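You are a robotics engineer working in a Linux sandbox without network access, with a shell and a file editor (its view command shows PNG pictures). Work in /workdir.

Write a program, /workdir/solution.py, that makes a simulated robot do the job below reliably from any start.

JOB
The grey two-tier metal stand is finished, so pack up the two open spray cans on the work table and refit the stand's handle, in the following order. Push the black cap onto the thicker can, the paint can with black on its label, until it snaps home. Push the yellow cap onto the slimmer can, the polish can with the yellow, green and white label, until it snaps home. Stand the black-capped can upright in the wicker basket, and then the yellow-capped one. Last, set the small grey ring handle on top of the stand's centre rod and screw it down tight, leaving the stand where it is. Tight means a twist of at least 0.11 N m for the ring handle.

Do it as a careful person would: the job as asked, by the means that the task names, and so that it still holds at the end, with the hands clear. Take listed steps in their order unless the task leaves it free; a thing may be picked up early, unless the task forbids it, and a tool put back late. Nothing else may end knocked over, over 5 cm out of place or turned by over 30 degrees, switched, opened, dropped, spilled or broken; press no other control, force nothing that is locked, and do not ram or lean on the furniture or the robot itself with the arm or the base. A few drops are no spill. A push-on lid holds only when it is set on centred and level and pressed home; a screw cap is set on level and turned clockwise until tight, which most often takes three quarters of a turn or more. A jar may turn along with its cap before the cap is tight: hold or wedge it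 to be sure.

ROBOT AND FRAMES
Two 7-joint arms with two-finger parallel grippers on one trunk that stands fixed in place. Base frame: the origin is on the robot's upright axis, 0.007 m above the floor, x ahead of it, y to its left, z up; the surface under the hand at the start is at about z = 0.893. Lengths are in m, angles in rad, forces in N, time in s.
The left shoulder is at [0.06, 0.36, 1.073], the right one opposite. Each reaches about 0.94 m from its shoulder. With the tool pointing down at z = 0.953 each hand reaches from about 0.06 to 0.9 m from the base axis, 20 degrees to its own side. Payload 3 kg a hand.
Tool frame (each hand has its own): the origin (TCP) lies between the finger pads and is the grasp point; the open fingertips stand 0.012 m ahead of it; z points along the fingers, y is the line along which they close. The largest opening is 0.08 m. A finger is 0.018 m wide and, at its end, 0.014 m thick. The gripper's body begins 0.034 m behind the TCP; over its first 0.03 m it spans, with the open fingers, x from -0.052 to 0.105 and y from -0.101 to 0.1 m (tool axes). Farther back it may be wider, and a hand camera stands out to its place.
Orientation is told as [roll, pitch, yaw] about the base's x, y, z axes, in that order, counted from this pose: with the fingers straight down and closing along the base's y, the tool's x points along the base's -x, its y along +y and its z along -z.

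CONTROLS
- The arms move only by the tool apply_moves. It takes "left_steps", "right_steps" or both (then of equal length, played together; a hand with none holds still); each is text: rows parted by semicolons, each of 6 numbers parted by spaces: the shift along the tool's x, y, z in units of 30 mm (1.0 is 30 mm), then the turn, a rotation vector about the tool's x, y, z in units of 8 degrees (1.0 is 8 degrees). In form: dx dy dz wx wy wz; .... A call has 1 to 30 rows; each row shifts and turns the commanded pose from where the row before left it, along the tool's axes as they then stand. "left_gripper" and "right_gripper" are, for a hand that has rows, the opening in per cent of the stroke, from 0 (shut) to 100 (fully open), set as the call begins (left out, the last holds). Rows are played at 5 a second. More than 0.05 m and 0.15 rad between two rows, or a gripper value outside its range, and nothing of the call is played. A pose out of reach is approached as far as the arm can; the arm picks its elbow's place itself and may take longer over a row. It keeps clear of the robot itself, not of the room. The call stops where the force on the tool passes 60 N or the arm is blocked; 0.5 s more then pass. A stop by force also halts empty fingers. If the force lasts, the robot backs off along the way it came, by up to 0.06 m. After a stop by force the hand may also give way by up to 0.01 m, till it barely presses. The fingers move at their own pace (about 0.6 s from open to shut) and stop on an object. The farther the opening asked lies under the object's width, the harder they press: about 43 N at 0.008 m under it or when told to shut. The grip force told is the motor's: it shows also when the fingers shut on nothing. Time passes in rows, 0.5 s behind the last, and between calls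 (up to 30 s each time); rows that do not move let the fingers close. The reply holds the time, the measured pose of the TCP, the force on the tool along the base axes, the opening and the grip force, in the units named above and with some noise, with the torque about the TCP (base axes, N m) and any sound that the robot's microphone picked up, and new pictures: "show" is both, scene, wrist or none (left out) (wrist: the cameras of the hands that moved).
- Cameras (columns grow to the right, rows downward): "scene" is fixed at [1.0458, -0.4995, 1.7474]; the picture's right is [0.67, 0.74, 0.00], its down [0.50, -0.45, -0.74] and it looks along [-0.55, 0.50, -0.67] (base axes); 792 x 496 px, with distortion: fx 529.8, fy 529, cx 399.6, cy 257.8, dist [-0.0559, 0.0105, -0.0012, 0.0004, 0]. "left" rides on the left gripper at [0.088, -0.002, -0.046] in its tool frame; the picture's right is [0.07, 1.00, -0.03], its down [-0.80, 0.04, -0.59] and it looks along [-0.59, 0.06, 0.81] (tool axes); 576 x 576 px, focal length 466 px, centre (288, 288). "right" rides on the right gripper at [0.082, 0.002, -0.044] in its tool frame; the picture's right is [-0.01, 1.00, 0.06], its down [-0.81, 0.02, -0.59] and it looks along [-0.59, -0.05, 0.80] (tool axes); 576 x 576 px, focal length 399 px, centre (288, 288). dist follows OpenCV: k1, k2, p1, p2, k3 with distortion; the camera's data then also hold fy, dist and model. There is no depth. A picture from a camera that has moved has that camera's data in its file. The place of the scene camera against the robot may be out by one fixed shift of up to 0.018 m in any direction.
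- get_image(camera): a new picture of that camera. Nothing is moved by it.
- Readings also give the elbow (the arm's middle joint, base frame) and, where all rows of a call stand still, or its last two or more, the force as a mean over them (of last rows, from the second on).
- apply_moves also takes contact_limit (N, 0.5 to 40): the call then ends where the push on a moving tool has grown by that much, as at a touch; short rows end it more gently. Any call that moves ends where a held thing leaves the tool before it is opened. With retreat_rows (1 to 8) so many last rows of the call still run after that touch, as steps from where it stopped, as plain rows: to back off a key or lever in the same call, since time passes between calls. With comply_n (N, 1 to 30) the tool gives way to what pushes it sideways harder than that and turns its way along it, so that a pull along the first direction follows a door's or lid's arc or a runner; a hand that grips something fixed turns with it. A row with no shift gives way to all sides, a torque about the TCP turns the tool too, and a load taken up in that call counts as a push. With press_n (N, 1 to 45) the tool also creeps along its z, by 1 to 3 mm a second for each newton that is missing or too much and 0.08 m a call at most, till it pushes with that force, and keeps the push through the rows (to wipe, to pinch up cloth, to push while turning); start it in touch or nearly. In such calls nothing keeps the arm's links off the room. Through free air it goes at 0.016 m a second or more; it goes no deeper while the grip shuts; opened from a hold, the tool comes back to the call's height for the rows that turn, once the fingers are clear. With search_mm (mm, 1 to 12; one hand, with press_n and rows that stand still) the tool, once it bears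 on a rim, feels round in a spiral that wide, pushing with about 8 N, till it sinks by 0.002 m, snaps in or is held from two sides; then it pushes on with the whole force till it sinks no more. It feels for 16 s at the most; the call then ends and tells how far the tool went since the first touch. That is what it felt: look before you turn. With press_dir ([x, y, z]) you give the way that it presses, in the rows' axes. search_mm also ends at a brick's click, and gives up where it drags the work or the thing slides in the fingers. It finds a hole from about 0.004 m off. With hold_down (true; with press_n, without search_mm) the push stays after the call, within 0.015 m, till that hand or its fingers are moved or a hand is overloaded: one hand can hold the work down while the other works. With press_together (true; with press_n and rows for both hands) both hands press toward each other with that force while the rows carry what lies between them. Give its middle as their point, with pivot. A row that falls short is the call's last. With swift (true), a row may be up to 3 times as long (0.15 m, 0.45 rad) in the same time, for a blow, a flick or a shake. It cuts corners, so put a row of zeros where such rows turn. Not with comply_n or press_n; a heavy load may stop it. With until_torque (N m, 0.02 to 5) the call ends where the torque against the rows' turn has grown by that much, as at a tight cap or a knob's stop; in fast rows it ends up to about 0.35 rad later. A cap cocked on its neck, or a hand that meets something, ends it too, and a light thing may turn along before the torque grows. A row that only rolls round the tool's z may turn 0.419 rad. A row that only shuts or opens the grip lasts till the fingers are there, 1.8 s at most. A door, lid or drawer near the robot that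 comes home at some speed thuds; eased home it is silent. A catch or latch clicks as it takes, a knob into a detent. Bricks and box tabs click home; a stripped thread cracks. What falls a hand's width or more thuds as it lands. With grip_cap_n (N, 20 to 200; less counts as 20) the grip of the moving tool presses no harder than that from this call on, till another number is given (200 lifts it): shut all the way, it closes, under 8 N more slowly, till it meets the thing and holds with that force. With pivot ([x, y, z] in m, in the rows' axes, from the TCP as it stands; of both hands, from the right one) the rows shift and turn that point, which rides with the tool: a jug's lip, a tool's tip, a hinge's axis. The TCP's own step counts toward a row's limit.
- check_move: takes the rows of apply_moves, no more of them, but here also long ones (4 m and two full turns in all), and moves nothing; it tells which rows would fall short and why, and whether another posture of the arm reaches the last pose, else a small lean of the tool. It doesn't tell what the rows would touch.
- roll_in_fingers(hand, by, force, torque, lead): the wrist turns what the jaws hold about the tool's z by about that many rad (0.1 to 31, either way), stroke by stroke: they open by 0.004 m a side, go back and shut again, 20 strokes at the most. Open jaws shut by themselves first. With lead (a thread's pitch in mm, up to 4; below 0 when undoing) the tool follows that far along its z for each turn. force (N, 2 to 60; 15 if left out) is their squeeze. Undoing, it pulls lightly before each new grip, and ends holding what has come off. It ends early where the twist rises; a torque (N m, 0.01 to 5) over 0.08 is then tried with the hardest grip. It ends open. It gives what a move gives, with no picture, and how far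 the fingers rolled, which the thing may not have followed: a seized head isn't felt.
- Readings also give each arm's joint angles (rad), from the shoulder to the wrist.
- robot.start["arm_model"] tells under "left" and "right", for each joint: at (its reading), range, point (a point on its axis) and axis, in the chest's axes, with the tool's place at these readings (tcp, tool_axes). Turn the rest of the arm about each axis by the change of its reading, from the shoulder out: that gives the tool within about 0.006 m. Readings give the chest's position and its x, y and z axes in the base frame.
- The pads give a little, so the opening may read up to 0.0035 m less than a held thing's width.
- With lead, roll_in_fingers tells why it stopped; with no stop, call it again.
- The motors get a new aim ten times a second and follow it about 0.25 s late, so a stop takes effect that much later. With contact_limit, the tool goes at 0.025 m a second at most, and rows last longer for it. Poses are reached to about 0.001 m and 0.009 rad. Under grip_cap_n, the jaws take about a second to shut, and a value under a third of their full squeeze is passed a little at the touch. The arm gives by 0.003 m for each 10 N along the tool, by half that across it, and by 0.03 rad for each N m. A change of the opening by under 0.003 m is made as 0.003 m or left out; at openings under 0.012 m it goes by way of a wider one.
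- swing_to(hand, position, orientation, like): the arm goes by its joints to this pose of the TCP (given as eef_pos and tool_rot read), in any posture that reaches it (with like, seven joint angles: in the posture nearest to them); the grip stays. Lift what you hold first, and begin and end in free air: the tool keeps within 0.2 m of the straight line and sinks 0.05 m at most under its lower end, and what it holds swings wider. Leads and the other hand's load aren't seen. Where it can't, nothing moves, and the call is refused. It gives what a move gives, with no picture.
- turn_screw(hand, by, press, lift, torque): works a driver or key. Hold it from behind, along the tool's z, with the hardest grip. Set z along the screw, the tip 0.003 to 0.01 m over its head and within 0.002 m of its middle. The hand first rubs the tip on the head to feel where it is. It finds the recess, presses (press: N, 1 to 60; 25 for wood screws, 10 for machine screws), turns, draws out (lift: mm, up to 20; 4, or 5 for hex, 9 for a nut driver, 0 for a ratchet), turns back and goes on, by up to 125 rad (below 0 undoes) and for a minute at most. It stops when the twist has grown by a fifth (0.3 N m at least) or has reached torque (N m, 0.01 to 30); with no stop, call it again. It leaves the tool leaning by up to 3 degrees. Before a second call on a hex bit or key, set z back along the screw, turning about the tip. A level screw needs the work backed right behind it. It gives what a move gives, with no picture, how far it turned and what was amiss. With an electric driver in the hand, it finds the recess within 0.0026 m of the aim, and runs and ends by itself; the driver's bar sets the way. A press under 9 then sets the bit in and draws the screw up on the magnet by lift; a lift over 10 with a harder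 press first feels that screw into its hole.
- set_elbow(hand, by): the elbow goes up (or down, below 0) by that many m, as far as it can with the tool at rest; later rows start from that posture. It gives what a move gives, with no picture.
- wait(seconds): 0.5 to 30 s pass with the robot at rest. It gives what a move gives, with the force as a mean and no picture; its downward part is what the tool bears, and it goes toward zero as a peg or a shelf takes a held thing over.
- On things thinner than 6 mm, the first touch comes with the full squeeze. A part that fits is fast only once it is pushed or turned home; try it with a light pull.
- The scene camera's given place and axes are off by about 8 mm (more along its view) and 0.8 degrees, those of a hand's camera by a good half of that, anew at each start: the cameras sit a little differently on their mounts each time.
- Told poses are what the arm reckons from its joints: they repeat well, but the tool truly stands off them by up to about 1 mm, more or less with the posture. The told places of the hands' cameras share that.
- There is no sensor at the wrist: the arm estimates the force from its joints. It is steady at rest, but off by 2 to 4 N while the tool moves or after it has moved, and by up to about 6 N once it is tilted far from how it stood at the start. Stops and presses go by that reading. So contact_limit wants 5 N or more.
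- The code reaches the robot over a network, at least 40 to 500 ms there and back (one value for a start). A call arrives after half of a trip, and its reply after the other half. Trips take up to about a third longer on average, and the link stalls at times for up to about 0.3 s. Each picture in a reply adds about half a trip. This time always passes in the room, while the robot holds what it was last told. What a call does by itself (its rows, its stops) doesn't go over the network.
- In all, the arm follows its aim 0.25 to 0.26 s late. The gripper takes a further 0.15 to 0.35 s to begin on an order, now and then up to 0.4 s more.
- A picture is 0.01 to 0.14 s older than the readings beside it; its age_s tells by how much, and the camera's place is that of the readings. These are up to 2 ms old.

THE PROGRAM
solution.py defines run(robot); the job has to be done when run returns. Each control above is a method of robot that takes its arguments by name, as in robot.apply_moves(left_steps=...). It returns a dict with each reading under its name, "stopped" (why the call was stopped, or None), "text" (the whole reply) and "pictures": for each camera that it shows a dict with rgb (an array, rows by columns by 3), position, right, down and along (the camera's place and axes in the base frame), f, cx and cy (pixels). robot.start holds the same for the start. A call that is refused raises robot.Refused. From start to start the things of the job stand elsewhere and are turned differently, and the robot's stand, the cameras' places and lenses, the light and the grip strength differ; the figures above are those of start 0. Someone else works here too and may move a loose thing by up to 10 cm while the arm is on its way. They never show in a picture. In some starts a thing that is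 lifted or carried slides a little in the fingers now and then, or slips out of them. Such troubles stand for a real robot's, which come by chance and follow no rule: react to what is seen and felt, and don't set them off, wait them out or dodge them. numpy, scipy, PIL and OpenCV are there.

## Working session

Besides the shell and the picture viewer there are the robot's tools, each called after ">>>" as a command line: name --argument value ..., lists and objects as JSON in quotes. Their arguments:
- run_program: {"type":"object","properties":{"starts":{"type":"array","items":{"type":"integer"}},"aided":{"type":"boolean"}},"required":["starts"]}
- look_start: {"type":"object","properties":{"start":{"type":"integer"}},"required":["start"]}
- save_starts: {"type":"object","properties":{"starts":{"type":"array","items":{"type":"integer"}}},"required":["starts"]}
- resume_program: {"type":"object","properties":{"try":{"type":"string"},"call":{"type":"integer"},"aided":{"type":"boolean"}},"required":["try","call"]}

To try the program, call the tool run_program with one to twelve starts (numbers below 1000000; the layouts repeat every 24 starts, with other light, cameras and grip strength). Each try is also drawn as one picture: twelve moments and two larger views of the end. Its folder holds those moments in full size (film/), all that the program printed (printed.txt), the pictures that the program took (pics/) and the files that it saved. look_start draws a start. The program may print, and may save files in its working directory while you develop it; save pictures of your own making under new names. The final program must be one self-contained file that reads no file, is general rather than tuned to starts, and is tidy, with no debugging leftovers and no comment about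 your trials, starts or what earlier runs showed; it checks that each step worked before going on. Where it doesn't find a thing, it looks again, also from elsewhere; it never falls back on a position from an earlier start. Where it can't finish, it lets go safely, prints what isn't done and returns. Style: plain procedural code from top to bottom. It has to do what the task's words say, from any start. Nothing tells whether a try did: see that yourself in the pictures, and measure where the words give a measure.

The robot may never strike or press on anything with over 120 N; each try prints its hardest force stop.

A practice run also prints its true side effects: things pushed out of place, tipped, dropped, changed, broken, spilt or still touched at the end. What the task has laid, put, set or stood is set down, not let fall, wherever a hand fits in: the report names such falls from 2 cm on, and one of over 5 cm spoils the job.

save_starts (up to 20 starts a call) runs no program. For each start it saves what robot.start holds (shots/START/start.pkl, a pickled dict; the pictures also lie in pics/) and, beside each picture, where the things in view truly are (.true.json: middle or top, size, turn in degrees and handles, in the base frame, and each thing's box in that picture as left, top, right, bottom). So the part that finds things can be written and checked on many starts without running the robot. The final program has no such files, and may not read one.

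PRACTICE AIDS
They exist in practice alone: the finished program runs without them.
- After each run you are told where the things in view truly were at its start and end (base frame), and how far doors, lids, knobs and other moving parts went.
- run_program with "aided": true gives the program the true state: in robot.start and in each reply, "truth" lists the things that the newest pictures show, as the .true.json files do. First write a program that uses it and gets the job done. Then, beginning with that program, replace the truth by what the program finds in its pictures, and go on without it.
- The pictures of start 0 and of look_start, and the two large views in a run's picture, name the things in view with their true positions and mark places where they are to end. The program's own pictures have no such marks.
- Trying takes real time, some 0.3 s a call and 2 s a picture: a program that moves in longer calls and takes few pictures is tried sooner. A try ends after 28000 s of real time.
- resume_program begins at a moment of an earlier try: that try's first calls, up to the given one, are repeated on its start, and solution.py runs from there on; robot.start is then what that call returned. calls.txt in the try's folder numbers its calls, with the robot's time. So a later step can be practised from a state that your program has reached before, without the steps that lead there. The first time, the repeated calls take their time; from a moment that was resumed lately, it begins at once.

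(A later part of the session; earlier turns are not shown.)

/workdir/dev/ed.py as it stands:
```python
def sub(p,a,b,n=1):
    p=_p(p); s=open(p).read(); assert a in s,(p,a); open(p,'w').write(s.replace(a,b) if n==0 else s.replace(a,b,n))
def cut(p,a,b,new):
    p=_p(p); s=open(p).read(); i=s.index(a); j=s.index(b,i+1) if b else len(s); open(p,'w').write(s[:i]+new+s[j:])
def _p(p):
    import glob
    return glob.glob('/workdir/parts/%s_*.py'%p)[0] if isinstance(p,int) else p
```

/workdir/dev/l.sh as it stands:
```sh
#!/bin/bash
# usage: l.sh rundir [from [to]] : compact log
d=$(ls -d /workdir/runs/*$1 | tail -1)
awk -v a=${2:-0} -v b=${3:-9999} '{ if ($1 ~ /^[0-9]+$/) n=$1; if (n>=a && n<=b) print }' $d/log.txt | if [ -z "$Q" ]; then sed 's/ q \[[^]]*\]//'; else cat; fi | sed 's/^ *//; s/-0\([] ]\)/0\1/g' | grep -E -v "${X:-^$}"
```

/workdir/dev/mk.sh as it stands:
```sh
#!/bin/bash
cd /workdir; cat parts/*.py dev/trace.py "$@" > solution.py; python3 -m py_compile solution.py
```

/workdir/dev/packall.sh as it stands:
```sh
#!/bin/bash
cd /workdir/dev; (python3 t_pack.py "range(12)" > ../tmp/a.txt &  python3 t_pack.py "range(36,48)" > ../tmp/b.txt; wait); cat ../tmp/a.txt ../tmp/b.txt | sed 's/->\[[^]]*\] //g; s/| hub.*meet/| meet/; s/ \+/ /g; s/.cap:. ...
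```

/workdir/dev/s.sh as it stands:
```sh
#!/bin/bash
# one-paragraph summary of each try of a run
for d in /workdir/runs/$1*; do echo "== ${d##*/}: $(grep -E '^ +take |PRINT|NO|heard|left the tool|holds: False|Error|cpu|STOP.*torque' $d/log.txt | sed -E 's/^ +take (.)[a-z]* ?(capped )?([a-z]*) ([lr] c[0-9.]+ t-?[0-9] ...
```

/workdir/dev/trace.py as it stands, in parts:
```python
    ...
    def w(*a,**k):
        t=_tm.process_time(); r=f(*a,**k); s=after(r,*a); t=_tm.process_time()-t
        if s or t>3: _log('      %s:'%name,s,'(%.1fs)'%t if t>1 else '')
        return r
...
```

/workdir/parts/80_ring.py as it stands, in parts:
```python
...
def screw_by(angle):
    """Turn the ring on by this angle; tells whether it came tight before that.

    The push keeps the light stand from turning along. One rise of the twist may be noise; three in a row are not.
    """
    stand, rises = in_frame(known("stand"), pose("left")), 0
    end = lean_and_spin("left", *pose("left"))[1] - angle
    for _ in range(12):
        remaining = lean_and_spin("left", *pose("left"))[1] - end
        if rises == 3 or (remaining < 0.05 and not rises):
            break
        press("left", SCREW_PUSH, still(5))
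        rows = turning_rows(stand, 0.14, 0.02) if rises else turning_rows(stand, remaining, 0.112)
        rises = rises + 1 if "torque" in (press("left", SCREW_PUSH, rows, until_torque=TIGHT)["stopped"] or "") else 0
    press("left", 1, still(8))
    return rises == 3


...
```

```bash
cd /workdir && X="set_fingers|raise_el" dev/l.sh 039_start96 | sed -E "s/'box': [^}]*//g; s/'size': [^]]*//g" | cut -c1-260
```

```text
2 t475 go<travel<look_at_rod l [573 145 1242] [-4 -6 -54] F [1 0 0] Tz-0.13 w5.4
3 t479 go<travel<look_at_rod l [560 426 1282] [0 0 -32] F [0 -1 0] Tz-0.33 w5.4
5 t483 go<travel<point_camera r [471 158 1348] [7 -38 60] F [-1 0 -1] Tz-0.18 w36.5
6 t484 look<look_at_rod<start_thread r [471 158 1348] [7 -38 60] F [-2 1 -1] Tz-0.20 w36.5
remember: stand [562 425 893] m0.86 s1.000 err[-0.0 0.0 -0.2] tilt 0.0/0 
measure_ring: [0.7 0.0 22.3] sup [0.39 0.66] | ring [559 426 1260] m-1.00 s1.000 err[-0.5 -0.4 -0.5] tilt 0.2/1 
7 t486 go<start_thread<set_ring_on l [563 425 1269] [0 0 -32] F [0 -1 0] Tz-0.16 w5.4
8 t488 touch_down<start_thread<set_ring_on l [563 425 1258] [0 0 -32] F [1 0 2] Tz-0.08 w5.4 STOP 8 (left hand): touch
9 t490 check_load<touch_down<start_thread l [562 425 1258] [0 0 -32] F [0 0 0] Tz-0.17 w5.4
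10 t491 press<start_thread<set_ring_on l [563 424 1258] [0 0 -32] F [2 0 12] Tz-0.26 w5.4
11 t495 press<start_thread<set_ring_on l [562 423 1258] [1 0 -107] F [4 -1 12] Tz-0.24 w5.4
12 t497 press<start_thread<set_ring_on l [562 424 1258] [1 0 -107] F [1 -2 1] Tz-0.10 w5.4
13 t498 thread_holds<start_thread<set_ring_on l [562 424 1258] [1 0 -107] F [1 -2 1] Tz-0.11 w5.4
14 t499 look<thread_holds<start_thread r [471 158 1348] [7 -38 60] F [-2 1 -1] Tz-0.15 w36.5
15 t500 thread_holds<start_thread<set_ring_on l [561 424 1262] [1 0 -107] F [0 -1 -6] Tz-0.22 w5.4
16 t501 look<thread_holds<start_thread r [471 158 1348] [7 -38 60] F [-2 1 -1] Tz-0.21 w36.5
17 t502 thread_holds<start_thread<set_ring_on l [562 423 1258] [1 0 -107] F [0 -1 -7] Tz-0.23 w5.4
thread_holds: True 
remember: ring [562 424 1236] m-1.00 s1.000 err[1.5 -1.3 -4.5] tilt 1.0/0 
19 t508 screw_ring l [562 425 1238] [0 0 -17] F [-1 0 0] Tz-0.15 w79.9
20 t510 touch_down<screw_ring l [562 425 1230] [0 0 -17] F [0 0 2] Tz-0.08 w79.9 STOP 7 (left hand): touch
22 t514 press<screw_by<screw_by l [562 424 1229] [0 0 -17] F [0 -2 41] Tz-0.18 w54.8
23 t517 press<screw_by<screw_by l [563 424 1229] [1 0 -107] F [7 -1 43] Tz-0.14 w54.8
24 t520 press<screw_by<screw_by l [562 425 1229] [0 0 -107] F [0 -1 0] Tz-0.23 w54.8
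26 t527 screw_ring l [562 425 1237] [0 0 73] F [-1 -1 0] Tz-0.18 w79.9
27 t529 touch_down<screw_ring l [562 425 1229] [0 0 73] F [-1 0 0] Tz-0.06 w79.9 STOP 7 (left hand): touch
29 t533 press<screw_by<screw_by l [562 425 1229] [0 0 73] F [5 3 40] Tz-0.20 w54.8
30 t535 press<screw_by<screw_by l [563 425 1229] [0 0 19] F [6 2 38] Tz-0.14 w54.8
31 t538 press<screw_by<screw_by l [562 425 1229] [0 0 19] F [-2 -2 1] Tz-0.28 w54.8
33 t541 let_go<screw_by<screw_ring l [562 425 1249] [0 0 19] F [0 0 1] Tz-0.27 w79.9
34 t542 let_go<screw_by<screw_ring l [562 425 1289] [0 0 19] F [0 -1 0] Tz-0.24 w79.9
PRINT Trying again, since dev.
36 t545 go<travel<look_at_rod l [562 424 1283] [0 0 -33] F [-1 0 0] Tz-0.18 w79.9
39 t548 go<travel<point_camera r [471 159 1348] [7 -38 60] F [-3 1 -2] Tz-0.20 w36.5
40 t549 look<look_at_rod<find_ring_on_rod r [471 159 1348] [7 -38 60] F [-3 1 -2] Tz-0.19 w36.5
remember: stand [561 425 893] m0.73 s1.000 err[-0.4 0.5 -0.2] tilt 0.0/0 
find_ring_on_rod: [0.6467 0.5756] facing 17 true {'name': 'ring handle', 'centre': [0.561, 0.424, 1.229], ], 'yaw': 109.0, 'tilt': 0, 'foot_top_z': [1.194, 1.264]} stand {'name': 'two-tier stand', 'centre': [0.561, 0.424, 1.043], ], 'yaw': 105.0, 'tilt': 0, 'f
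41 t552 screw_ring l [560 425 1235] [0 0 17] F [1 0 0] Tz-0.23 w79.9
42 t554 touch_down<screw_ring l [560 425 1229] [0 0 17] F [-1 -1 0] Tz-0.05 w79.9 STOP 7 (left hand): touch
44 t558 press<screw_by<screw_by l [560 424 1229] [0 -1 17] F [-3 -1 43] Tz-0.13 w54.8
45 t562 press<screw_by<screw_by l [561 425 1228] [0 -1 -107] F [6 0 43] Tz-0.11 w54.8
46 t564 press<screw_by<screw_by l [561 425 1229] [0 0 -107] F [-1 1 0] Tz-0.24 w54.8
48 t571 screw_ring l [560 425 1236] [0 0 73] F [1 1 0] Tz0.04 w79.7
49 t573 touch_down<screw_ring l [560 425 1228] [0 0 73] F [-1 0 2] Tz-0.12 w79.7 STOP 6 (left hand): touch
51 t577 press<screw_by<screw_by l [561 425 1228] [0 0 73] F [2 1 42] Tz-0.17 w54.8
52 t581 press<screw_by<screw_by l [561 424 1228] [0 0 -26] F [1 -2 45] Tz-0.28 w54.8
53 t583 press<screw_by<screw_by l [561 425 1228] [0 0 -26] F [1 -1 0] Tz-0.17 w54.8
55 t586 let_go<screw_by<screw_ring l [561 424 1248] [0 0 -26] F [0 0 0] Tz-0.19 w79.7
56 t587 let_go<screw_by<screw_ring l [561 425 1288] [0 0 -26] F [0 -1 -1] Tz-0.10 w79.7
PRINT Trying again, since dev.
58 t589 go<travel<look_at_rod l [561 424 1283] [0 0 -32] F [-2 0 -1] Tz-0.14 w79.7
60 t591 go<travel<point_camera r [471 158 1348] [7 -38 60] F [-4 0 -2] Tz-0.24 w36.5
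61 t592 look<look_at_rod<find_ring_on_rod r [471 158 1348] [7 -38 60] F [-4 0 -2] Tz-0.25 w36.5
remember: stand [561 425 893] m0.70 s1.000 err[-0.3 -0.5 -0.2] tilt 0.0/0 
find_ring_on_rod: [0.6874 0.3893] facing 155 true {'name': 'ring handle', 'centre': [0.561, 0.425, 1.229], ], 'yaw': -114.0, 'tilt': 0, 'foot_top_z': [1.194, 1.263]} stand {'name': 'two-tier stand', 'centre': [0.561, 0.425, 1.043], ], 'yaw': 105.0, 'tilt': 0, 
62 t593 screw_ring l [560 425 1236] [0 0 -25] F [1 0 -1] Tz0.03 w79.7
63 t596 touch_down<screw_ring l [561 425 1228] [0 0 -26] F [0 1 1] Tz-0.16 w79.7 STOP 7 (left hand): touch
65 t599 press<screw_by<screw_by l [561 425 1228] [0 0 -25] F [-4 0 43] Tz-0.25 w54.8
66 t603 press<screw_by<screw_by l [560 425 1228] [0 0 -107] F [1 1 42] Tz-0.14 w54.8
67 t606 press<screw_by<screw_by l [561 425 1228] [0 0 -107] F [0 0 1] Tz-0.13 w54.8
69 t612 screw_ring l [561 425 1236] [0 0 73] F [-1 -1 -1] Tz-0.26 w79.7
70 t615 touch_down<screw_ring l [561 425 1228] [0 0 73] F [0 0 0] Tz-0.24 w79.7 STOP 8 (left hand): touch
72 t618 press<screw_by<screw_by l [561 425 1228] [0 0 73] F [5 2 41] Tz-0.18 w54.8
73 t623 press<screw_by<screw_by l [561 424 1228] [0 0 -71] F [-5 3 52] Tz-0.25 w54.8
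74 t626 press<screw_by<screw_by l [561 423 1228] [0 0 -71] F [-2 0 1] Tz-0.12 w54.8
76 t629 let_go<screw_by<screw_ring l [561 423 1248] [0 0 -71] F [1 0 0] Tz-0.32 w79.7
77 t630 let_go<screw_by<screw_ring l [561 423 1287] [0 0 -71] F [1 0 0] Tz-0.13 w79.7
PRINT Trying again, since dev.
79 t633 go<travel<look_at_rod l [561 426 1284] [0 0 -32] F [0 -2 0] Tz-0.18 w79.7
81 t634 go<travel<point_camera r [471 158 1348] [7 -38 60] F [-3 0 -2] Tz-0.19 w36.5
82 t635 look<look_at_rod<find_ring_on_rod r [471 158 1348] [7 -38 60] F [-3 0 -2] Tz-0.20 w36.5
remember: stand [560 424 893] m0.70 s1.000 err[0.4 0.3 -0.2] tilt 0.0/0 
find_ring_on_rod: [0.5756 0.6826] facing 109 true {'name': 'ring handle', 'centre': [0.56, 0.424, 1.228], ], 'yaw': 21.0, 'tilt': 0, 'foot_top_z': [1.193, 1.263]} stand {'name': 'two-tier stand', 'centre': [0.56, 0.424, 1.043], ], 'yaw': 105.0, 'tilt': 0, 'foo
83 t638 screw_ring l [560 423 1236] [0 0 -71] F [0 -1 -1] Tz-0.08 w79.7
84 t640 touch_down<screw_ring l [560 424 1228] [0 0 -71] F [-1 0 1] Tz-0.18 w79.7 STOP 7 (left hand): touch
86 t644 press<screw_by<screw_by l [561 424 1228] [0 0 -71] F [-2 0 42] Tz-0.01 w54.8
87 t646 press<screw_by<screw_by l [560 424 1228] [0 0 -107] F [-1 2 40] Tz-0.17 w54.8
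88 t648 press<screw_by<screw_by l [560 424 1228] [0 0 -107] F [-2 1 1] Tz-0.26 w54.8
90 t655 screw_ring l [560 424 1235] [0 0 73] F [0 0 -1] Tz-0.16 w79.7
91 t657 touch_down<screw_ring l [560 424 1228] [0 0 73] F [-2 0 0] Tz-0.05 w79.7 STOP 7 (left hand): touch
93 t661 press<screw_by<screw_by l [560 424 1228] [0 0 73] F [1 3 41] Tz-0.23 w54.8
94 t662 press<screw_by<screw_by l [560 425 1228] [0 -1 54] F [-2 0 5] Tz-0.08 w54.5 STOP 5 (left hand): the torque grew by the amount asked
95 t664 press<screw_by<screw_by l [560 424 1228] [0 -1 54] F [-2 1 43] Tz-0.19 w54.5
96 t665 press<screw_by<screw_by l [561 425 1228] [0 -1 54] F [1 0 4] Tz-0.16 w54.5 STOP 3 (left hand): the torque grew by the amount asked
97 t667 press<screw_by<screw_by l [561 425 1228] [0 -1 54] F [-1 0 43] Tz-0.21 w54.5
98 t668 press<screw_by<screw_by l [561 426 1228] [0 -1 54] F [1 0 5] Tz-0.04 w54.5 STOP 2 (left hand): the torque grew by the amount asked
99 t670 press<screw_by<screw_by l [562 426 1228] [0 -1 54] F [0 0 1] Tz-0.17 w54.5
101 t673 let_go<screw_ring l [561 426 1247] [0 -1 54] F [-1 -1 0] Tz-0.23 w79.7
102 t675 let_go<screw_ring l [560 426 1317] [0 -1 54] F [-1 0 0] Tz-0.31 w79.7
104 t678 go<travel<park l [340 414 1392] [0 0 0] F [-1 -1 -1] Tz-0.14 w79.7
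106 t682 go<travel<park r [340 -414 1393] [0 0 0] F [-1 2 0] Tz-0.01 w36.5
cpu 4
```

```bash
cd /workdir/dev && cat > e_.py <<'E'
from ed import *
sub(80,'three in a row are not','five in a row are not')
sub(80,'rises == 3','rises == 5',0)
E
python3 e_.py; cd ..; grep -l "crack" runs/*/log.txt | head; dev/mk.sh; (cd dev; timeout 550 ./packall.sh 2>&1 | tail -26 | cut -c1-150)
```

```text
 0 bcan:r c1.1 t30 tw-0.4>-0.6 b0.9>0.9 | bcan:r c2.8 t-80 tw-1.8>-1.8 b1.1>1.0 | ycan:r c2.0 t-74 tw-1.7>-1.7 b0.8>1.1 | meet47 [ 0.6 -0.05 0.2 ] 13.
 1 | bcan:r c3.2 t-80 tw1.6>1.2 b0.9>1.5 | ycan:r c2.5 t-68 tw1.3>1.5 b1.1>0.8 | meet63 [ 0.55 -0.05 0.2 ] 1.8s
 2 bcan:r c1.7 t-45 tw0.8>0.8 b1.0>1.5 | bcan:r c2.3 t-82 tw-1.4>-2.0 b1.5>1.1 | ycan:r c1.7 t-72 tw1.6>1.9 b0.8>0.8 | meet59 [ 0.55 -0.05 0.2 ] 7.9s
 3 | bcan:r c3.4 t-76 tw1.5>0.7 b0.9>2.0 | ycan:r c1.9 t-72 tw1.4>0.7 b1.3>2.1 | meet43 [ 0.55 -0.05 0.24] 4.0s
 4 bcan:r c1.5 t30 tw-0.4>-0.6 b0.9>1.0 | bcan:r c2.7 t-78 tw-1.2>-0.6 b1.8>2.1 | ycan:r c2.3 t-66 tw1.3>0.8 b0.8>1.9 | meet55 [ 0.55 -0.05 0.2 ] 12.7
 5 | bcan:r c1.6 t-74 tw1.6>1.0 b1.1>1.8 | ycan:r c2.4 t-74 tw1.6>1.4 b0.8>1.2 | meet56 [ 0.55 -0.05 0.2 ] 2.6s
 6 | bcan:r c3.7 t-84 tw-1.7>-0.7 b1.0>2.2 | ycan:r c2.4 t-74 tw1.4>0.9 b1.3>2.1 | meet47 [ 0.55 -0.05 0.2 ] 4.0s
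 7 | bcan:r c3.3 t-80 tw1.6>0.5 b1.1>2.2 | ycan:r c1.8 t-70 tw1.2>0.7 b1.5>2.1 | meet22 [ 0.5 -0.05 0.28] 3.7s
 8 | bcan:r c2.5 t-74 tw1.2>0.9 b1.7>1.8 | ycan:r c2.4 t-72 tw1.5>1.3 b0.8>1.3 | meet63 [ 0.55 -0.05 0.2 ] 2.3s
 9 ycan:r c1.7 t-30 tw-0.0>-0.6 b0.9>0.9 | bcan:r c2.3 t-78 tw1.3>1.1 b1.6>1.9 | ycan:r c2.3 t-68 tw1.1>0.9 b1.7>1.8 | meet59 [ 0.55 -0.05 0.2 ] 10.2s
10 bcan:r c2.1 t-45 tw-0.5>-0.2 b0.7>2.0 ycan:r c5.2 t-82 tw-1.6>-1.3 b0.6>1.8 | bcan:r c2.7 t-82 tw-1.5>-0.8 b1.5>2.2 | ycan:r c2.0 t-74 tw1.1>1.2 b1
11 ycan:l c2.9 t60 tw-0.9>1.1 b0.6>1.1 | bcan:r c3.3 t-76 tw-1.2>-1.6 b1.7>1.1 | ycan:r c2.9 t-72 tw1.8>1.0 b0.9>1.9 | meet64 [ 0.55 -0.05 0.2 ] 9.0s
36 | bcan:r c2.2 t-76 tw1.5>0.7 b1.2>2.2 | ycan:r c2.2 t-72 tw1.3>0.7 b1.4>2.2 | meet52 [ 0.55 -0.1 0.2 ] 3.1s
37 bcan:l c1.7 t45 tw0.7>0.9 b0.9>0.9 | bcan:r c2.3 t-84 tw1.3>0.9 b1.7>2.1 | ycan:r c2.3 t-70 tw1.3>0.8 b1.2>2.0 | meet58 [ 0.55 -0.1 0.2 ] 7.8s
38 bcan:r c2.0 t45 tw0.1>1.0 b0.5>0.9 | bcan:r c2.5 t-78 tw1.2>1.0 b1.7>1.9 | ycan:r c2.3 t-72 tw1.5>1.3 b1.0>1.2 | meet50 [ 0.55 -0.15 0.2 ] 7.1s
39 | bcan:r c2.9 t-78 tw1.1>0.6 b2.0>2.0 | ycan:r c2.2 t-74 tw1.6>0.7 b0.8>2.2 | meet32 [ 0.55 -0.05 0.28] 4.0s
40 bcan:r c1.3 t-30 tw-0.5>-0.5 b0.9>1.5 | bcan:r c3.4 t-78 tw-1.4>-0.6 b1.4>2.1 | ycan:r c2.6 t-70 tw-1.4>-0.8 b1.0>2.0 | meet48 [ 0.55 -0.1 0.2 ] 12
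41 bcan:r c2.8 t-82 tw-1.6>-0.9 b1.3>2.0 | bcan:r c2.7 t-82 tw-0.9>-0.5 b2.0>2.4 | ycan:r c2.4 t-68 tw-1.4>-0.8 b0.9>2.0 | meet50 [ 0.55 -0.1 0.2 ] 8.
42 | bcan:r c1.7 t-76 tw1.1>0.6 b1.8>2.2 | ycan:r c2.1 t-72 tw1.6>1.3 b0.8>1.3 | meet43 [ 0.55 -0.15 0.2 ] 2.9s
43 | bcan:r c3.2 t-78 tw1.5>0.5 b1.2>2.2 | ycan:r c1.9 t-72 tw-1.1>-0.6 b1.8>2.2 | meet42 [0.6 0. 0.2] 3.7s
44 | bcan:r c2.5 t-80 tw-1.5>-2.0 b1.3>1.0 | ycan:r c1.6 t-74 tw-1.0>-0.6 b2.0>2.1 | meet48 [ 0.55 -0.1 0.2 ] 3.9s
45 | bcan:r c3.0 t-78 tw-1.5>-0.6 b1.2>2.0 | ycan:r c1.7 t-66 tw-1.1>-0.6 b1.6>2.1 | meet42 [ 0.55 -0.15 0.2 ] 4.2s
46 bcan:r c0.6 t-0 tw-0.0>-0.0 b1.1>1.0 | bcan:r c2.5 t-74 tw-0.7>-0.6 b2.2>2.0 | ycan:r c1.8 t-72 tw1.2>0.7 b1.7>2.2 | meet49 [ 0.55 -0.1 0.2 ] 13.5s
47 | bcan:r c2.1 t-82 tw1.6>1.0 b1.2>2.1 | ycan:r c1.8 t-70 tw1.2>0.9 b1.5>1.9 | meet61 [ 0.55 -0.05 0.2 ] 2.3s
```

>>> run_program --starts '[12,13,14,15,16,17,18,19,20,21,22,97]' --aided true

```text
start 12: the program ran to its end; ended at 582 s after 268 calls; force stops 0; side effects: none; picture: runs/040_start12/film.png
truly, at the start (base frame, m): spray can middle [0.881, -0.223, 0.976], turned 12.0 degrees; furniture polish can middle [0.687, 0.069, 0.989], turned 179.0 degrees; wicker basket top [0.58, -0.587, 0.916], turned 72.0 degrees; two-tier stand middle [0.687, 0.245, 1.041], turned -9.0 degrees; lid middle [0.475, 0.039, 0.917], turned 97.0 degrees
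truly, at the end (base frame, m): spray can middle [0.573, -0.483, 0.991], turned 57.0 degrees; furniture polish can middle [0.63, -0.559, 1.011], turned 159.0 degrees; wicker basket top [0.579, -0.586, 0.917], turned 72.0 degrees; two-tier stand middle [0.683, 0.245, 1.041], turned -19.0 degrees; lid middle [0.576, -0.474, 1.07], turned -174.0 degrees; ring handle middle [0.683, 0.245, 1.226], turned -55.0 degrees; lid middle [0.634, -0.548, 1.103], turned 71.0 degrees

start 13: the program ran to its end; ended at 733 s after 342 calls; force stops 0; side effects: none; picture: runs/040_start13/film.png
truly, at the start (base frame, m): spray can middle [0.896, 0.043, 0.992], turned -4.0 degrees; furniture polish can middle [0.711, 0.104, 0.992], turned -115.0 degrees; wicker basket top [0.647, -0.562, 0.922], turned 77.0 degrees; two-tier stand middle [0.632, 0.359, 1.045], turned -2.0 degrees
truly, at the end (base frame, m): spray can middle [0.635, -0.46, 1.008], turned -53.0 degrees; furniture polish can middle [0.664, -0.584, 1.023], turned 172.0 degrees; wicker basket top [0.646, -0.561, 0.923], turned 77.0 degrees; two-tier stand middle [0.633, 0.356, 1.045], turned -3.0 degrees; ring handle middle [0.633, 0.356, 1.231], turned -40.0 degrees; lid middle [0.638, -0.448, 1.098], turned -26.0 degrees
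Trying again, since the black cap slipped out of the fingers.
Trying again, since the black cap slipped out of the fingers.
Trying again, since the black cap slipped out of the fingers.

start 14: the program ran to its end; ended at 1110 s after 452 calls; force stops 0; side effects: none; picture: runs/040_start14/film.png
truly, at the start (base frame, m): spray can middle [0.972, -0.248, 0.986], turned -48.0 degrees; furniture polish can middle [0.809, 0.014, 0.997], turned 105.0 degrees; wicker basket top [0.619, -0.652, 0.924], turned 86.0 degrees; two-tier stand middle [0.643, 0.297, 1.047], turned -5.0 degrees
truly, at the end (base frame, m): spray can middle [0.625, -0.548, 1.001], turned -158.0 degrees; furniture polish can middle [0.638, -0.671, 1.028], turned 68.0 degrees; wicker basket top [0.618, -0.651, 0.925], turned 86.0 degrees; two-tier stand middle [0.646, 0.294, 1.047], turned -12.0 degrees; ring handle middle [0.646, 0.294, 1.232], turned -49.0 degrees; lid middle [0.626, -0.538, 1.084], turned -143.0 degrees
Trying again, since the black capped can slipped out of the fingers.
Trying again, since the yellow capped can slipped out of the fingers.
Trying again, since the yellow cap has come off its can.
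Trying again, since the ring slipped out of the fingers.

start 15: the program ran to its end; ended at 628 s after 265 calls; force stops 0; side effects: none; picture: runs/040_start15/film.png
truly, at the start (base frame, m): spray can middle [0.596, -0.018, 0.98], turned 128.0 degrees; furniture polish can middle [0.835, 0.024, 0.996], turned -20.0 degrees; wicker basket top [0.548, -0.359, 0.901], turned 179.0 degrees; two-tier stand middle [0.532, 0.328, 1.042], turned 90.0 degrees
truly, at the end (base frame, m): spray can middle [0.447, -0.402, 0.989], turned 39.0 degrees; furniture polish can middle [0.515, -0.322, 1.005], turned 52.0 degrees; wicker basket top [0.548, -0.359, 0.901], turned 179.0 degrees; two-tier stand middle [0.532, 0.329, 1.042], turned 90.0 degrees; ring handle middle [0.532, 0.329, 1.227], turned -35.0 degrees; lid middle [0.447, -0.402, 1.072], turned -55.0 degrees; lid middle [0.515, -0.322, 1.103], turned 137.0 degrees

start 16: the program ran to its end; ended at 609 s after 276 calls; force stops 0; side effects: none; picture: runs/040_start16/film.png
truly, at the start (base frame, m): spray can middle [0.865, -0.4, 0.989], turned 24.0 degrees; furniture polish can middle [0.89, -0.173, 0.998], turned -63.0 degrees; wicker basket top [0.6, -0.398, 0.91], turned 173.0 degrees; two-tier stand middle [0.628, 0.316, 1.052], turned 9.0 degrees; ring handle middle [0.582, 0.125, 0.908], turned 83.0 degrees
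truly, at the end (base frame, m): spray can middle [0.51, -0.424, 0.998], turned -69.0 degrees; furniture polish can middle [0.627, -0.439, 1.006], turned -152.0 degrees; two-tier stand middle [0.634, 0.314, 1.052], turned 7.0 degrees; ring handle middle [0.634, 0.314, 1.237], turned -43.0 degrees; lid middle [0.51, -0.424, 1.08], turned 33.0 degrees; lid middle [0.627, -0.439, 1.097], turned 115.0 degrees

start 17: the program ran to its end; ended at 680 s after 280 calls; force stops 0; side effects: none; picture: runs/040_start17/film.png
truly, at the start (base frame, m): spray can middle [0.778, -0.07, 0.99], turned 27.0 degrees; furniture polish can middle [0.876, -0.051, 0.989], turned -123.0 degrees; wicker basket top [0.604, -0.358, 0.903], turned 177.0 degrees; two-tier stand middle [0.529, 0.373, 1.045], turned -179.0 degrees; wicker basket middle [0.604, -0.358, 0.961], turned 177.0 degrees
truly, at the end (base frame, m): spray can middle [0.502, -0.389, 0.998], turned -86.0 degrees; furniture polish can middle [0.635, -0.399, 0.997], turned 137.0 degrees; two-tier stand middle [0.529, 0.373, 1.045], turned 177.0 degrees; ring handle middle [0.529, 0.373, 1.231], turned -36.0 degrees; lid middle [0.502, -0.389, 1.087], turned 89.0 degrees; lid middle [0.635, -0.399, 1.085], turned 76.0 degrees

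start 18: the program ran to its end; ended at 701 s after 331 calls; force stops 0; side effects: none; picture: runs/040_start18/film.png
truly, at the start (base frame, m): spray can middle [0.616, -0.03, 0.981], turned 170.0 degrees; furniture polish can middle [0.896, -0.127, 0.994], turned 82.0 degrees; wicker basket top [0.603, -0.575, 0.921], turned 95.0 degrees; two-tier stand middle [0.591, 0.302, 1.045], turned 98.0 degrees; lid middle [0.512, -0.163, 0.92], turned 85.0 degrees
truly, at the end (base frame, m): spray can middle [0.556, -0.466, 0.996], turned 162.0 degrees; furniture polish can middle [0.62, -0.528, 1.016], turned 111.0 degrees; wicker basket top [0.603, -0.575, 0.922], turned 95.0 degrees; two-tier stand middle [0.589, 0.303, 1.045], turned 90.0 degrees; ring handle middle [0.589, 0.303, 1.231], turned -47.0 degrees; lid middle [0.556, -0.457, 1.076], turned 173.0 degrees; lid middle [0.619, -0.518, 1.109], turned -141.0 degrees
Trying again, since the black cap slipped out of the fingers.
Trying again, since the black cap is not where it should be.

start 19: the program ran to its end; ended at 558 s after 252 calls; force stops 0; side effects: none; picture: runs/040_start19/film.png
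truly, at the start (base frame, m): spray can middle [0.861, -0.071, 0.991], turned -73.0 degrees; furniture polish can middle [0.641, -0.046, 1.0], turned -175.0 degrees; wicker basket top [0.555, -0.305, 0.909], turned -179.0 degrees; two-tier stand middle [0.473, 0.412, 1.051], turned -87.0 degrees
truly, at the end (base frame, m): spray can middle [0.463, -0.269, 0.999], turned -2.0 degrees; furniture polish can middle [0.588, -0.345, 1.008], turned 116.0 degrees; wicker basket top [0.555, -0.305, 0.909], turned -179.0 degrees; two-tier stand middle [0.476, 0.415, 1.051], turned -89.0 degrees; ring handle middle [0.476, 0.415, 1.236], turned -31.0 degrees; lid middle [0.463, -0.269, 1.083], turned -106.0 degrees; lid middle [0.588, -0.345, 1.101], turned -22.0 degrees

start 20: the program ran to its end; ended at 628 s after 245 calls; force stops 0; side effects: none; picture: runs/040_start20/film.png
truly, at the start (base frame, m): spray can middle [0.795, -0.013, 0.983], turned 10.0 degrees; furniture polish can middle [0.642, -0.128, 0.995], turned 53.0 degrees; wicker basket top [0.583, -0.333, 0.899], turned -176.0 degrees; two-tier stand middle [0.588, 0.379, 1.041], turned -3.0 degrees
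truly, at the end (base frame, m): spray can middle [0.687, -0.367, 0.99], turned 10.0 degrees; furniture polish can middle [0.481, -0.342, 1.002], turned 1.0 degrees; wicker basket top [0.583, -0.333, 0.899], turned -176.0 degrees; two-tier stand middle [0.592, 0.382, 1.041], turned -4.0 degrees; ring handle middle [0.592, 0.382, 1.226], turned -36.0 degrees; lid middle [0.481, -0.342, 1.102], turned 69.0 degrees

start 21: the program ran to its end; ended at 708 s after 352 calls; force stops 0; side effects: none; picture: runs/040_start21/film.png
truly, at the start (base frame, m): spray can middle [0.896, -0.17, 0.996], turned 133.0 degrees; furniture polish can middle [0.774, -0.253, 0.998], turned -34.0 degrees; wicker basket top [0.554, -0.427, 0.915], turned 176.0 degrees; two-tier stand middle [0.583, 0.293, 1.057], turned -7.0 degrees; lid middle [0.526, -0.184, 0.933], turned 137.0 degrees
truly, at the end (base frame, m): spray can middle [0.466, -0.455, 1.004], turned 41.0 degrees; furniture polish can middle [0.589, -0.451, 1.006], turned -92.0 degrees; two-tier stand middle [0.585, 0.294, 1.057], turned -10.0 degrees; ring handle middle [0.585, 0.294, 1.243], turned -42.0 degrees; lid middle [0.466, -0.455, 1.087], turned 156.0 degrees; lid middle [0.589, -0.451, 1.092], turned 73.0 degrees
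Trying again, since the black cap slipped out of the fingers.
Trying again, since the black cap slipped out of the fingers.
Trying again, since the black cap slipped out of the fingers.
Trying again, since the ring slipped out of the fingers.

start 22: the program ran to its end; ended at 690 s after 307 calls; force stops 0; side effects: none; picture: runs/040_start22/film.png
truly, at the start (base frame, m): spray can middle [0.7, -0.179, 0.989], turned -88.0 degrees; furniture polish can middle [0.742, -0.078, 1.005], turned 2.0 degrees; wicker basket top [0.559, -0.38, 0.914], turned 176.0 degrees; two-tier stand middle [0.613, 0.339, 1.056], turned 3.0 degrees
truly, at the end (base frame, m): spray can middle [0.491, -0.409, 0.997], turned -134.0 degrees; furniture polish can middle [0.589, -0.42, 1.013], turned -88.0 degrees; two-tier stand middle [0.617, 0.338, 1.056], turned -5.0 degrees; ring handle middle [0.617, 0.338, 1.242], turned -46.0 degrees; lid middle [0.491, -0.41, 1.075], turned 81.0 degrees; lid middle [0.589, -0.42, 1.107], turned -77.0 degrees
Trying again, since the black cap has come loose.

start 97: the program ran to its end; ended at 643 s after 276 calls; force stops 0; side effects: none; picture: runs/040_start97/film.png
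truly, at the start (base frame, m): spray can middle [0.891, 0.033, 0.994], turned 164.0 degrees; furniture polish can middle [0.772, 0.085, 0.994], turned -106.0 degrees; wicker basket top [0.763, -0.52, 0.93], turned 76.0 degrees; two-tier stand middle [0.496, 0.433, 1.052], turned 179.0 degrees; ring handle middle [0.522, 0.234, 0.908], turned 139.0 degrees
truly, at the end (base frame, m): spray can middle [0.793, -0.42, 1.012], turned 74.0 degrees; furniture polish can middle [0.804, -0.562, 1.022], turned -172.0 degrees; wicker basket top [0.763, -0.52, 0.93], turned 76.0 degrees; two-tier stand middle [0.497, 0.433, 1.052], turned -178.0 degrees; ring handle middle [0.497, 0.433, 1.237], turned -26.0 degrees
```

```bash
cd /workdir && cat > dev/scr.sh <<'E'
#!/bin/bash
for d in /workdir/runs/$1*; do echo "${d##*_start}: $(grep -E 'press<screw_by' $d/log.txt | sed -E 's/.*l \[[^]]*\] \[([^ ]*) ([^ ]*) ([^]]*)\] F \[([^ ]*) ([^ ]*) ([^]]*)\] Tz([^ ]*) w[0-9.]* q [^]]*\](.*)/\3\8/; s/ .*torque.*/S/; s/ hard.*//' | tail -${2:-16} | tr '\n' ' ')"; done
E
chmod +x dev/scr.sh; dev/scr.sh 040 20; dev/s.sh 040; grep -c -E "leant|hardest" runs/040*/log.txt | grep -v ":0"; dev/l.sh 040_start12 245 262 | cut -c1-150
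```

```text
12: -121 -121 59 16S 16 8 8 -121 -121 59 38S 38 36S 36 36S 36 35S 35 34S 34 
13: 67 -114 -113 67 -113 -113 67 -113 -113 67 51S 51 50S 50 50S 50 50S 50 50S 50 
14: 64 -116 -116 64 -116 -116 64 -116 -116 64 45S 45 44S 44 42S 42 42S 42 41S 41 
15: 71 -109 -109 71 -109 -109 71 -109 -109 71 54S 54 52S 53 53S 52 52S 52 52S 52 
16: 65 -115 -115 65 -115 -115 65 -115 -115 65 49S 49 48S 48 48S 48 46S 46 46S 46 
17: -107 -107 73 -78S -78 -86 -86 -107 -107 73 55S 55 55S 55 54S 54 54S 54 54S 54 
18: 67 -114 -114 67 -113 -113 67 -114 -114 67 45S 45 45S 45 44S 44 44S 44 44S 44 
19: 77 -103 -103 77 -103 -103 77 -103 -103 77 63S 63 60S 60 60S 60 60S 60 60S 60 
20: 70 -110 -110 70 -110 -110 70 -110 -110 70 56S 56 56S 56 55S 55 55S 55 54S 54 
21: -113 67 -113 -113 67 -113S -113 -121 -121 67 57S 57 56S 56 56S 56 56S 56 56S 56 
22: 67 -113 -113 67 -113 -113 67 -113 -113 67 48S 48 46S 46 46S 46 44S 44 44S 44 
97: -103 77 -103 -103 77 -97S -97 -105 -105 76 69S 69 65S 65 65S 65 65S 65 65S 65 
== 040_start12: bcap r c1.0 t-30|36 press snap|ycap l c0.5 t-30|67 press snap|bcapped can r c2.3 t-76|ycapped can r c2.1 t-72|r r c0.9 t-0|r r c0.5 t0|T9|T5|T4|3 T3|cpu 71
== 040_start13: bcan l c1.9 t45|bcap r c0.2 t-0|38 go left the tool|! the black cap slipped out of the fingers.|bcap r c0.2 t-0|59 go left the tool|! the black cap slipped out of the fingers.|bcap r c0.2 t-0|80 go left the tool|! the black cap slipped out of the fingers.|bcap r c1.6 t-60|bcap r c1.0 t10|135 press snap|ycap l c0.3 t-0|165 press snap|bcapped can r c2.7 t-84|ycapped can r c2.4 t-70|r r c0.2 t0|T5|2 T3|T2|T3|cpu 93
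== 040_start14: bcan r c2.0 t45|bcap r c0.3 t-0|41 touch_down snap STOP 10 (right hand): touch|ycap l c0.8 t-30|64 touch_down snap STOP 10 (left hand): touch|bcapped can r c3.1 t-78|95 go left the tool|! the black capped can slipped out of the fingers.|2 bcapped can r c2.9 t-78|bcapped can r c6.2 t-78|ycapped can r c2.5 t-72|209 go left the tool|! the yellow capped can slipped out of the fingers.|! the yellow cap has come off its can.|ycap r c0.7 t-30|272 touch_down snap STOP 10 (right hand): touch|ycapped can r c2.4 t-72|r r c0.6 t0|342 go left the tool|! the ring slipped out of the fingers.|r r c0.4 t0|T5|T3|T4|T2|T4|cpu 196
== 040_start15: bcap l c0.2 t-0|34 press snap|ycap r c1.6 t-45|67 press snap|bcapped can r c3.1 t-78|ycapped can r c2.0 t-74|r r c1.8 t0|r r c0.6 t0|T5|3 T3|T2|cpu 58
== 040_start16: bcan r c1.3 t-30|bcap r c0.3 t-0|41 touch_down snap STOP 10 (right hand): touch|ycap r c1.0 t-30|73 touch_down snap STOP 9 (right hand): touch|bcapped can r c3.1 t-78|ycapped can r c2.4 t-70|r r c0.5 t0|r r c0.3 t0|T6|T3|T4|4 T3|cpu 98
== 040_start17: bcap r c1.1 t-30|36 press snap|bcapped can r c2.6 t-84|ycap r c1.6 t-45|90 press snap|bcapped can r c2.8 t-84|ycapped can r c2.1 t-68|r r c0.2 t0|T25|T4|4 T3|cpu 67
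== 040_start18: bcap l c0.2 t-0|17 go left the tool|! the black cap slipped out of the fingers.|bcap l c2.5 t-60|! the black cap is not where it should be.|bcap r c1.0 t10|2 nr|99 press snap|ycap r c1.4 t-45|137 press snap|bcapped can r c1.8 t-76|ycapped can r c1.9 t-72|r r c1.0 t0|r r c0.4 t0|T5|3 T3|T2|cpu 85
== 040_start19: bcap r c1.2 t-30|35 press snap|ycap r c0.0 t-0|54 touch_down snap STOP 9 (right hand): touch|bcapped can r c3.1 t-80|ycapped can r c1.7 t-72|r r c0.8 t0|r r c0.3 t0|2 T4|2 T3|T2|cpu 87
== 040_start20: bcap r c0.9 t-30|35 touch_down snap STOP 11 (right hand): touch|ycap r c0.1 t-0|64 touch_down snap STOP 10 (right hand): touch|bcapped can r c2.6 t-80|ycapped can r c1.6 t-74|r r c0.6 t0|5 T3|cpu 64
== 040_start21: bcap r c1.3 t-30|18 go left the tool|! the black cap slipped out of the fingers.|bcap r c1.1 t-30|39 go left the tool|! the black cap slipped out of the fingers.|bcap r c1.1 t-30|60 go left the tool|! the black cap slipped out of the fingers.|bcap r c1.1 t-30|101 press snap|ycap r c0.1 t-0|130 press snap|bcapped can r c2.9 t-78|ycapped can r c1.6 t-68|r r c0.9 t0|r r c0.6 t-0|242 go left the tool|! the ring slipped out of the fingers.|r r c0.7 t-0|T27|T29|T3|T4|T3|2 T2|cpu 68
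== 040_start22: bcan r c0.6 t-0|bcap l c0.1 t-0|55 press snap|ycap r c0.6 t15|87 press snap|bcapped can r c2.3 t-74|107 set_fingers pop|! the black cap has come loose.|116 set_fingers snap|bcapped can r c2.3 t-74|ycapped can r c1.7 t-72|r r c0.7 t-0|r r c0.6 t0|T5|T4|3 T3|cpu 88
== 040_start97: bcap l c1.8 t-45|36 press snap|ycap l c0.7 t-30|64 press snap|bcapped can r c5.7 t-80|2 nr|bcapped can r c2.4 t-80|ycapped can r c2.6 t-68|nr|r r c0.1 t0|T29|T3|T7|2 T2|T3|cpu 92
245 t543 press<screw_by<screw_ring l [684 245 1226] [0 -1 -121] F [5 0 43] Tz-0.01 w54.9
246 t545 press<screw_by<screw_ring l [685 245 1226] [0 0 -121] F [0 1 0] Tz-0.03 w54.9
247 t546 set_fingers<screw_ring l [685 245 1226] [1 0 -121] F [0 1 0] Tz-0.02 w79.8
248 t552 screw_ring l [688 245 1234] [0 0 59] F [0 0 0] Tz-0.10 w79.8
249 t554 touch_down<screw_ring l [687 244 1226] [0 0 59] F [0 -1 0] Tz-0.01 w79.8 STOP 8 (left hand): touch
250 t556 set_fingers<screw_ring l [686 245 1226] [0 0 59] F [0 0 0] Tz-0.04 w54.9
251 t557 press<screw_by<screw_ring l [686 244 1226] [0 0 59] F [7 -1 41] Tz-0.06 w54.9
252 t559 press<screw_by<screw_ring l [686 244 1226] [0 0 38] F [-1 1 3] Tz-0.09 w54.9 STOP 5 (left hand): the torque grew by the amount asked
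253 t560 press<screw_by<screw_ring l [685 244 1226] [0 0 38] F [5 0 39] Tz-0.14 w54.9
254 t561 press<screw_by<screw_ring l [684 245 1226] [0 -1 36] F [2 0 4] Tz-0.19 w54.9 STOP 4 (left hand): the torque grew by the amount asked
255 t563 press<screw_by<screw_ring l [684 245 1226] [0 -1 36] F [8 0 39] Tz-0.18 w54.9
256 t564 press<screw_by<screw_ring l [684 245 1226] [0 -1 36] F [0 1 7] Tz-0.17 w54.9 STOP 3 (left hand): the torque grew by the amount asked
257 t566 press<screw_by<screw_ring l [684 245 1226] [0 -1 36] F [7 0 42] Tz-0.19 w54.9
258 t566 press<screw_by<screw_ring l [684 245 1226] [0 -1 35] F [1 0 6] Tz-0.05 w54.9 STOP 3 (left hand): the torque grew by the amount asked
259 t568 press<screw_by<screw_ring l [684 245 1226] [0 -1 35] F [7 -1 40] Tz-0.13 w54.9
260 t569 press<screw_by<screw_ring l [684 246 1226] [-1 -1 34] F [2 0 4] Tz-0.10 w54.9 STOP 3 (left hand): the torque grew by the amount asked
261 t571 press<screw_by<screw_ring l [684 246 1226] [0 -1 34] F [1 1 3] Tz-0.15 w54.9
262 t572 set_fingers<let_go<screw_ring l [684 246 1226] [0 -1 34] F [1 1 3] Tz-0.14 w79.8
```

```bash
cd /workdir && dev/l.sh 040_start22 100 140 | grep -v "raise_elbow\|look<" | cut -c1-150; grep "remember: black can" runs/040_start22/log.txt | head -2; sed -n '/^def can_shape/,/^def drum/p' parts/20_shapes.py; grep -l " pop" runs/*/log.txt
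```

```text
100 t230 go<travel<point_camera r [591 -414 1298] [11 18 70] F [0 0 0] Tz-0.02 w80.0
remember: basket [559 -381 907] m1.00 s0.990 err[-0.2 -0.6 1.3] tilt 0.4/0 
take black capped can r c2.3 t-74 r c2.3 t-74
103 t237 go<travel<take r [436 63 1056] [-1 74 95] F [-1 1 1] Tz0.05 w80.0
remember: black capped can [446 -24 906] m0.82 s0.932 err[0.5 -1.9 0.8] tilt 0.0/0 
105 t239 go<take<take r [438 50 1055] [0 74 97] F [0 1 1] Tz0.14 w80.0
106 t243 take<take<set_in_basket r [446 -18 1035] [1 74 97] F [0 1 1] Tz0.10 w80.0
107 t244 set_fingers<take<take r [446 -18 1035] [1 74 97] F [0 0 1] Tz0.09 w60.4 heard: pop
108 t246 go<take<take r [445 -18 1050] [0 74 96] F [1 0 0] Tz-0.16 w60.4
110 t253 go<travel<hover r [495 -409 1146] [0 74 42] F [0 0 2] Tz0.06 w60.4
PRINT Trying again, since the black cap has come loose.
112 t260 go<travel<hover r [440 -34 1056] [1 74 92] F [0 1 0] Tz0.13 w60.4
113 t261 touch_down<set_down<put_aside r [442 -34 1047] [0 74 90] F [0 1 1] Tz0.08 w60.4
114 t263 touch_down<set_down<put_aside r [442 -34 1035] [-1 74 89] F [0 -1 3] Tz0.11 w60.4 STOP 9 (right hand): touch
115 t264 check_load<touch_down<set_down r [442 -34 1035] [-1 74 89] F [0 -1 3] Tz0.10 w60.4
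remember: black capped can [443 -40 906] m-1.00 s0.932 err[-3.2 -17.9 0.7] tilt 0.3/0 
116 t266 set_fingers<let_go<set_down r [442 -34 1035] [-1 74 89] F [0 0 3] Tz0.10 w80.0 heard: snap
117 t267 let_go<set_down<put_aside r [442 -15 1041] [-1 74 89] F [0 0 1] Tz0.06 w80.0
118 t269 let_go<set_down<put_aside r [442 43 1057] [-1 74 89] F [0 0 2] Tz-0.05 w80.0
remember: black capped can [442 -40 906] m-1.00 s0.932 err[-3.7 -18.0 0.8] tilt 0.0/0 
remember: black capped can [444 -40 906] m0.79 s0.932 err[0.6 -2.0 0.8] tilt 0.0/0 
121 t276 go<travel<point_camera r [495 -428 1309] [2 7 35] F [-1 -1 1] Tz0.12 w80.0
124 t281 go<travel<point_camera r [505 -320 1310] [-4 8 -28] F [1 -1 0] Tz-0.01 w80.0
127 t286 go<travel<point_camera r [580 -357 1297] [-3 17 -88] F [-1 -1 1] Tz-0.06 w80.0
130 t293 go<travel<point_camera r [592 -416 1293] [11 18 70] F [0 0 1] Tz-0.04 w80.0
remember: basket [559 -380 908] m1.00 s0.990 err[-0.4 -0.5 1.6] tilt 0.5/0 
take black capped can r c2.3 t-74 r c2.3 t-74
133 t304 go<travel<take r [442 48 1046] [1 74 91] F [0 1 3] Tz0.08 w80.0
remember: black capped can [444 -40 906] m0.80 s0.932 err[0.5 -2.0 0.8] tilt 0.0/0 
135 t307 go<take<take r [443 33 1042] [1 74 91] F [1 1 2] Tz-0.02 w80.0
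136 t310 take<take<set_in_basket r [444 -34 1023] [0 74 90] F [1 2 2] Tz-0.06 w80.0
137 t312 set_fingers<take<take r [444 -34 1023] [-2 74 89] F [0 1 2] Tz-0.10 w60.5
138 t313 go<take<take r [443 -34 1036] [1 74 92] F [0 -1 -2] Tz-0.02 w60.5
140 t321 go<travel<hover r [484 -417 1136] [0 68 42] F [1 0 2] Tz-0.05 w60.5
      remember: black can [700 -179 906] m0.72 s0.932 err[-0.0 -0.5 0.8] tilt 0.0/0 
      remember: black can [699 -180 906] m0.91 s0.932 err[-0.7 -1.1 0.8] tilt 0.0/0 
def can_shape(colour, radius, top):
    body = [(0, 0, 0), (radius - 1, 0, 0), (radius, 3, 0), (radius, top - 34.6, 1)]
    dome = [(radius - 1.5, top - 32, 0), (0.77 * radius, top - 21, 0), (16.5, top - 15, 0)]
    valve = [(16, top - 12, 1), (7.8, top - 12, 0), (7.8, top - 2, 0), (7, top - 1, 0), (0, top - 1, 0)]
    return {"parts": [lathe(body + dome + valve)], "radius": radius / 1000 + 0.001, "height": top / 1000,
            "solid": [(radius + 1, 0, top - 32), (0.8 * radius, 0, top - 21), (17, 0, top - 12), (8, 0, top)],
            "colour": (colour, 0.008, 0.014), "grip": (top - 38) / 1000}


def cap_shape(colour, radius, top, foot=0):
    profile = [(0, 0, 0), (radius + 0.7, 0, 0)] + [(radius + 0.7, foot, 1)] * (foot > 0)
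    return {"parts": [lathe(profile + arc(radius - 6, top - 6, 6, 0, 90) + [(0, top, 0)])],
            "radius": radius / 1000 + 0.001, "height": top / 1000, "solid": [(radius + 1, 0, top)],
            "colour": (colour, top / 1000 - 0.04, top / 1000), "grip": ((foot or top) - 12) / 1000}


def drum(radius, bottom, top):
runs/019_start36/log.txt
runs/019_start44/log.txt
runs/019_start47/log.txt
runs/026_start52/log.txt
runs/027_start49/log.txt
runs/027_start53/log.txt
runs/031_start50/log.txt
runs/031_start60/log.txt
runs/032_start50/log.txt
runs/033_start61/log.txt
runs/033_start62/log.txt
runs/033_start63/log.txt
runs/033_start65/log.txt
runs/034_start69/log.txt
runs/035_start75/log.txt
runs/036_start79/log.txt
runs/037_start92/log.txt
runs/040_start14/log.txt
runs/040_start22/log.txt
```

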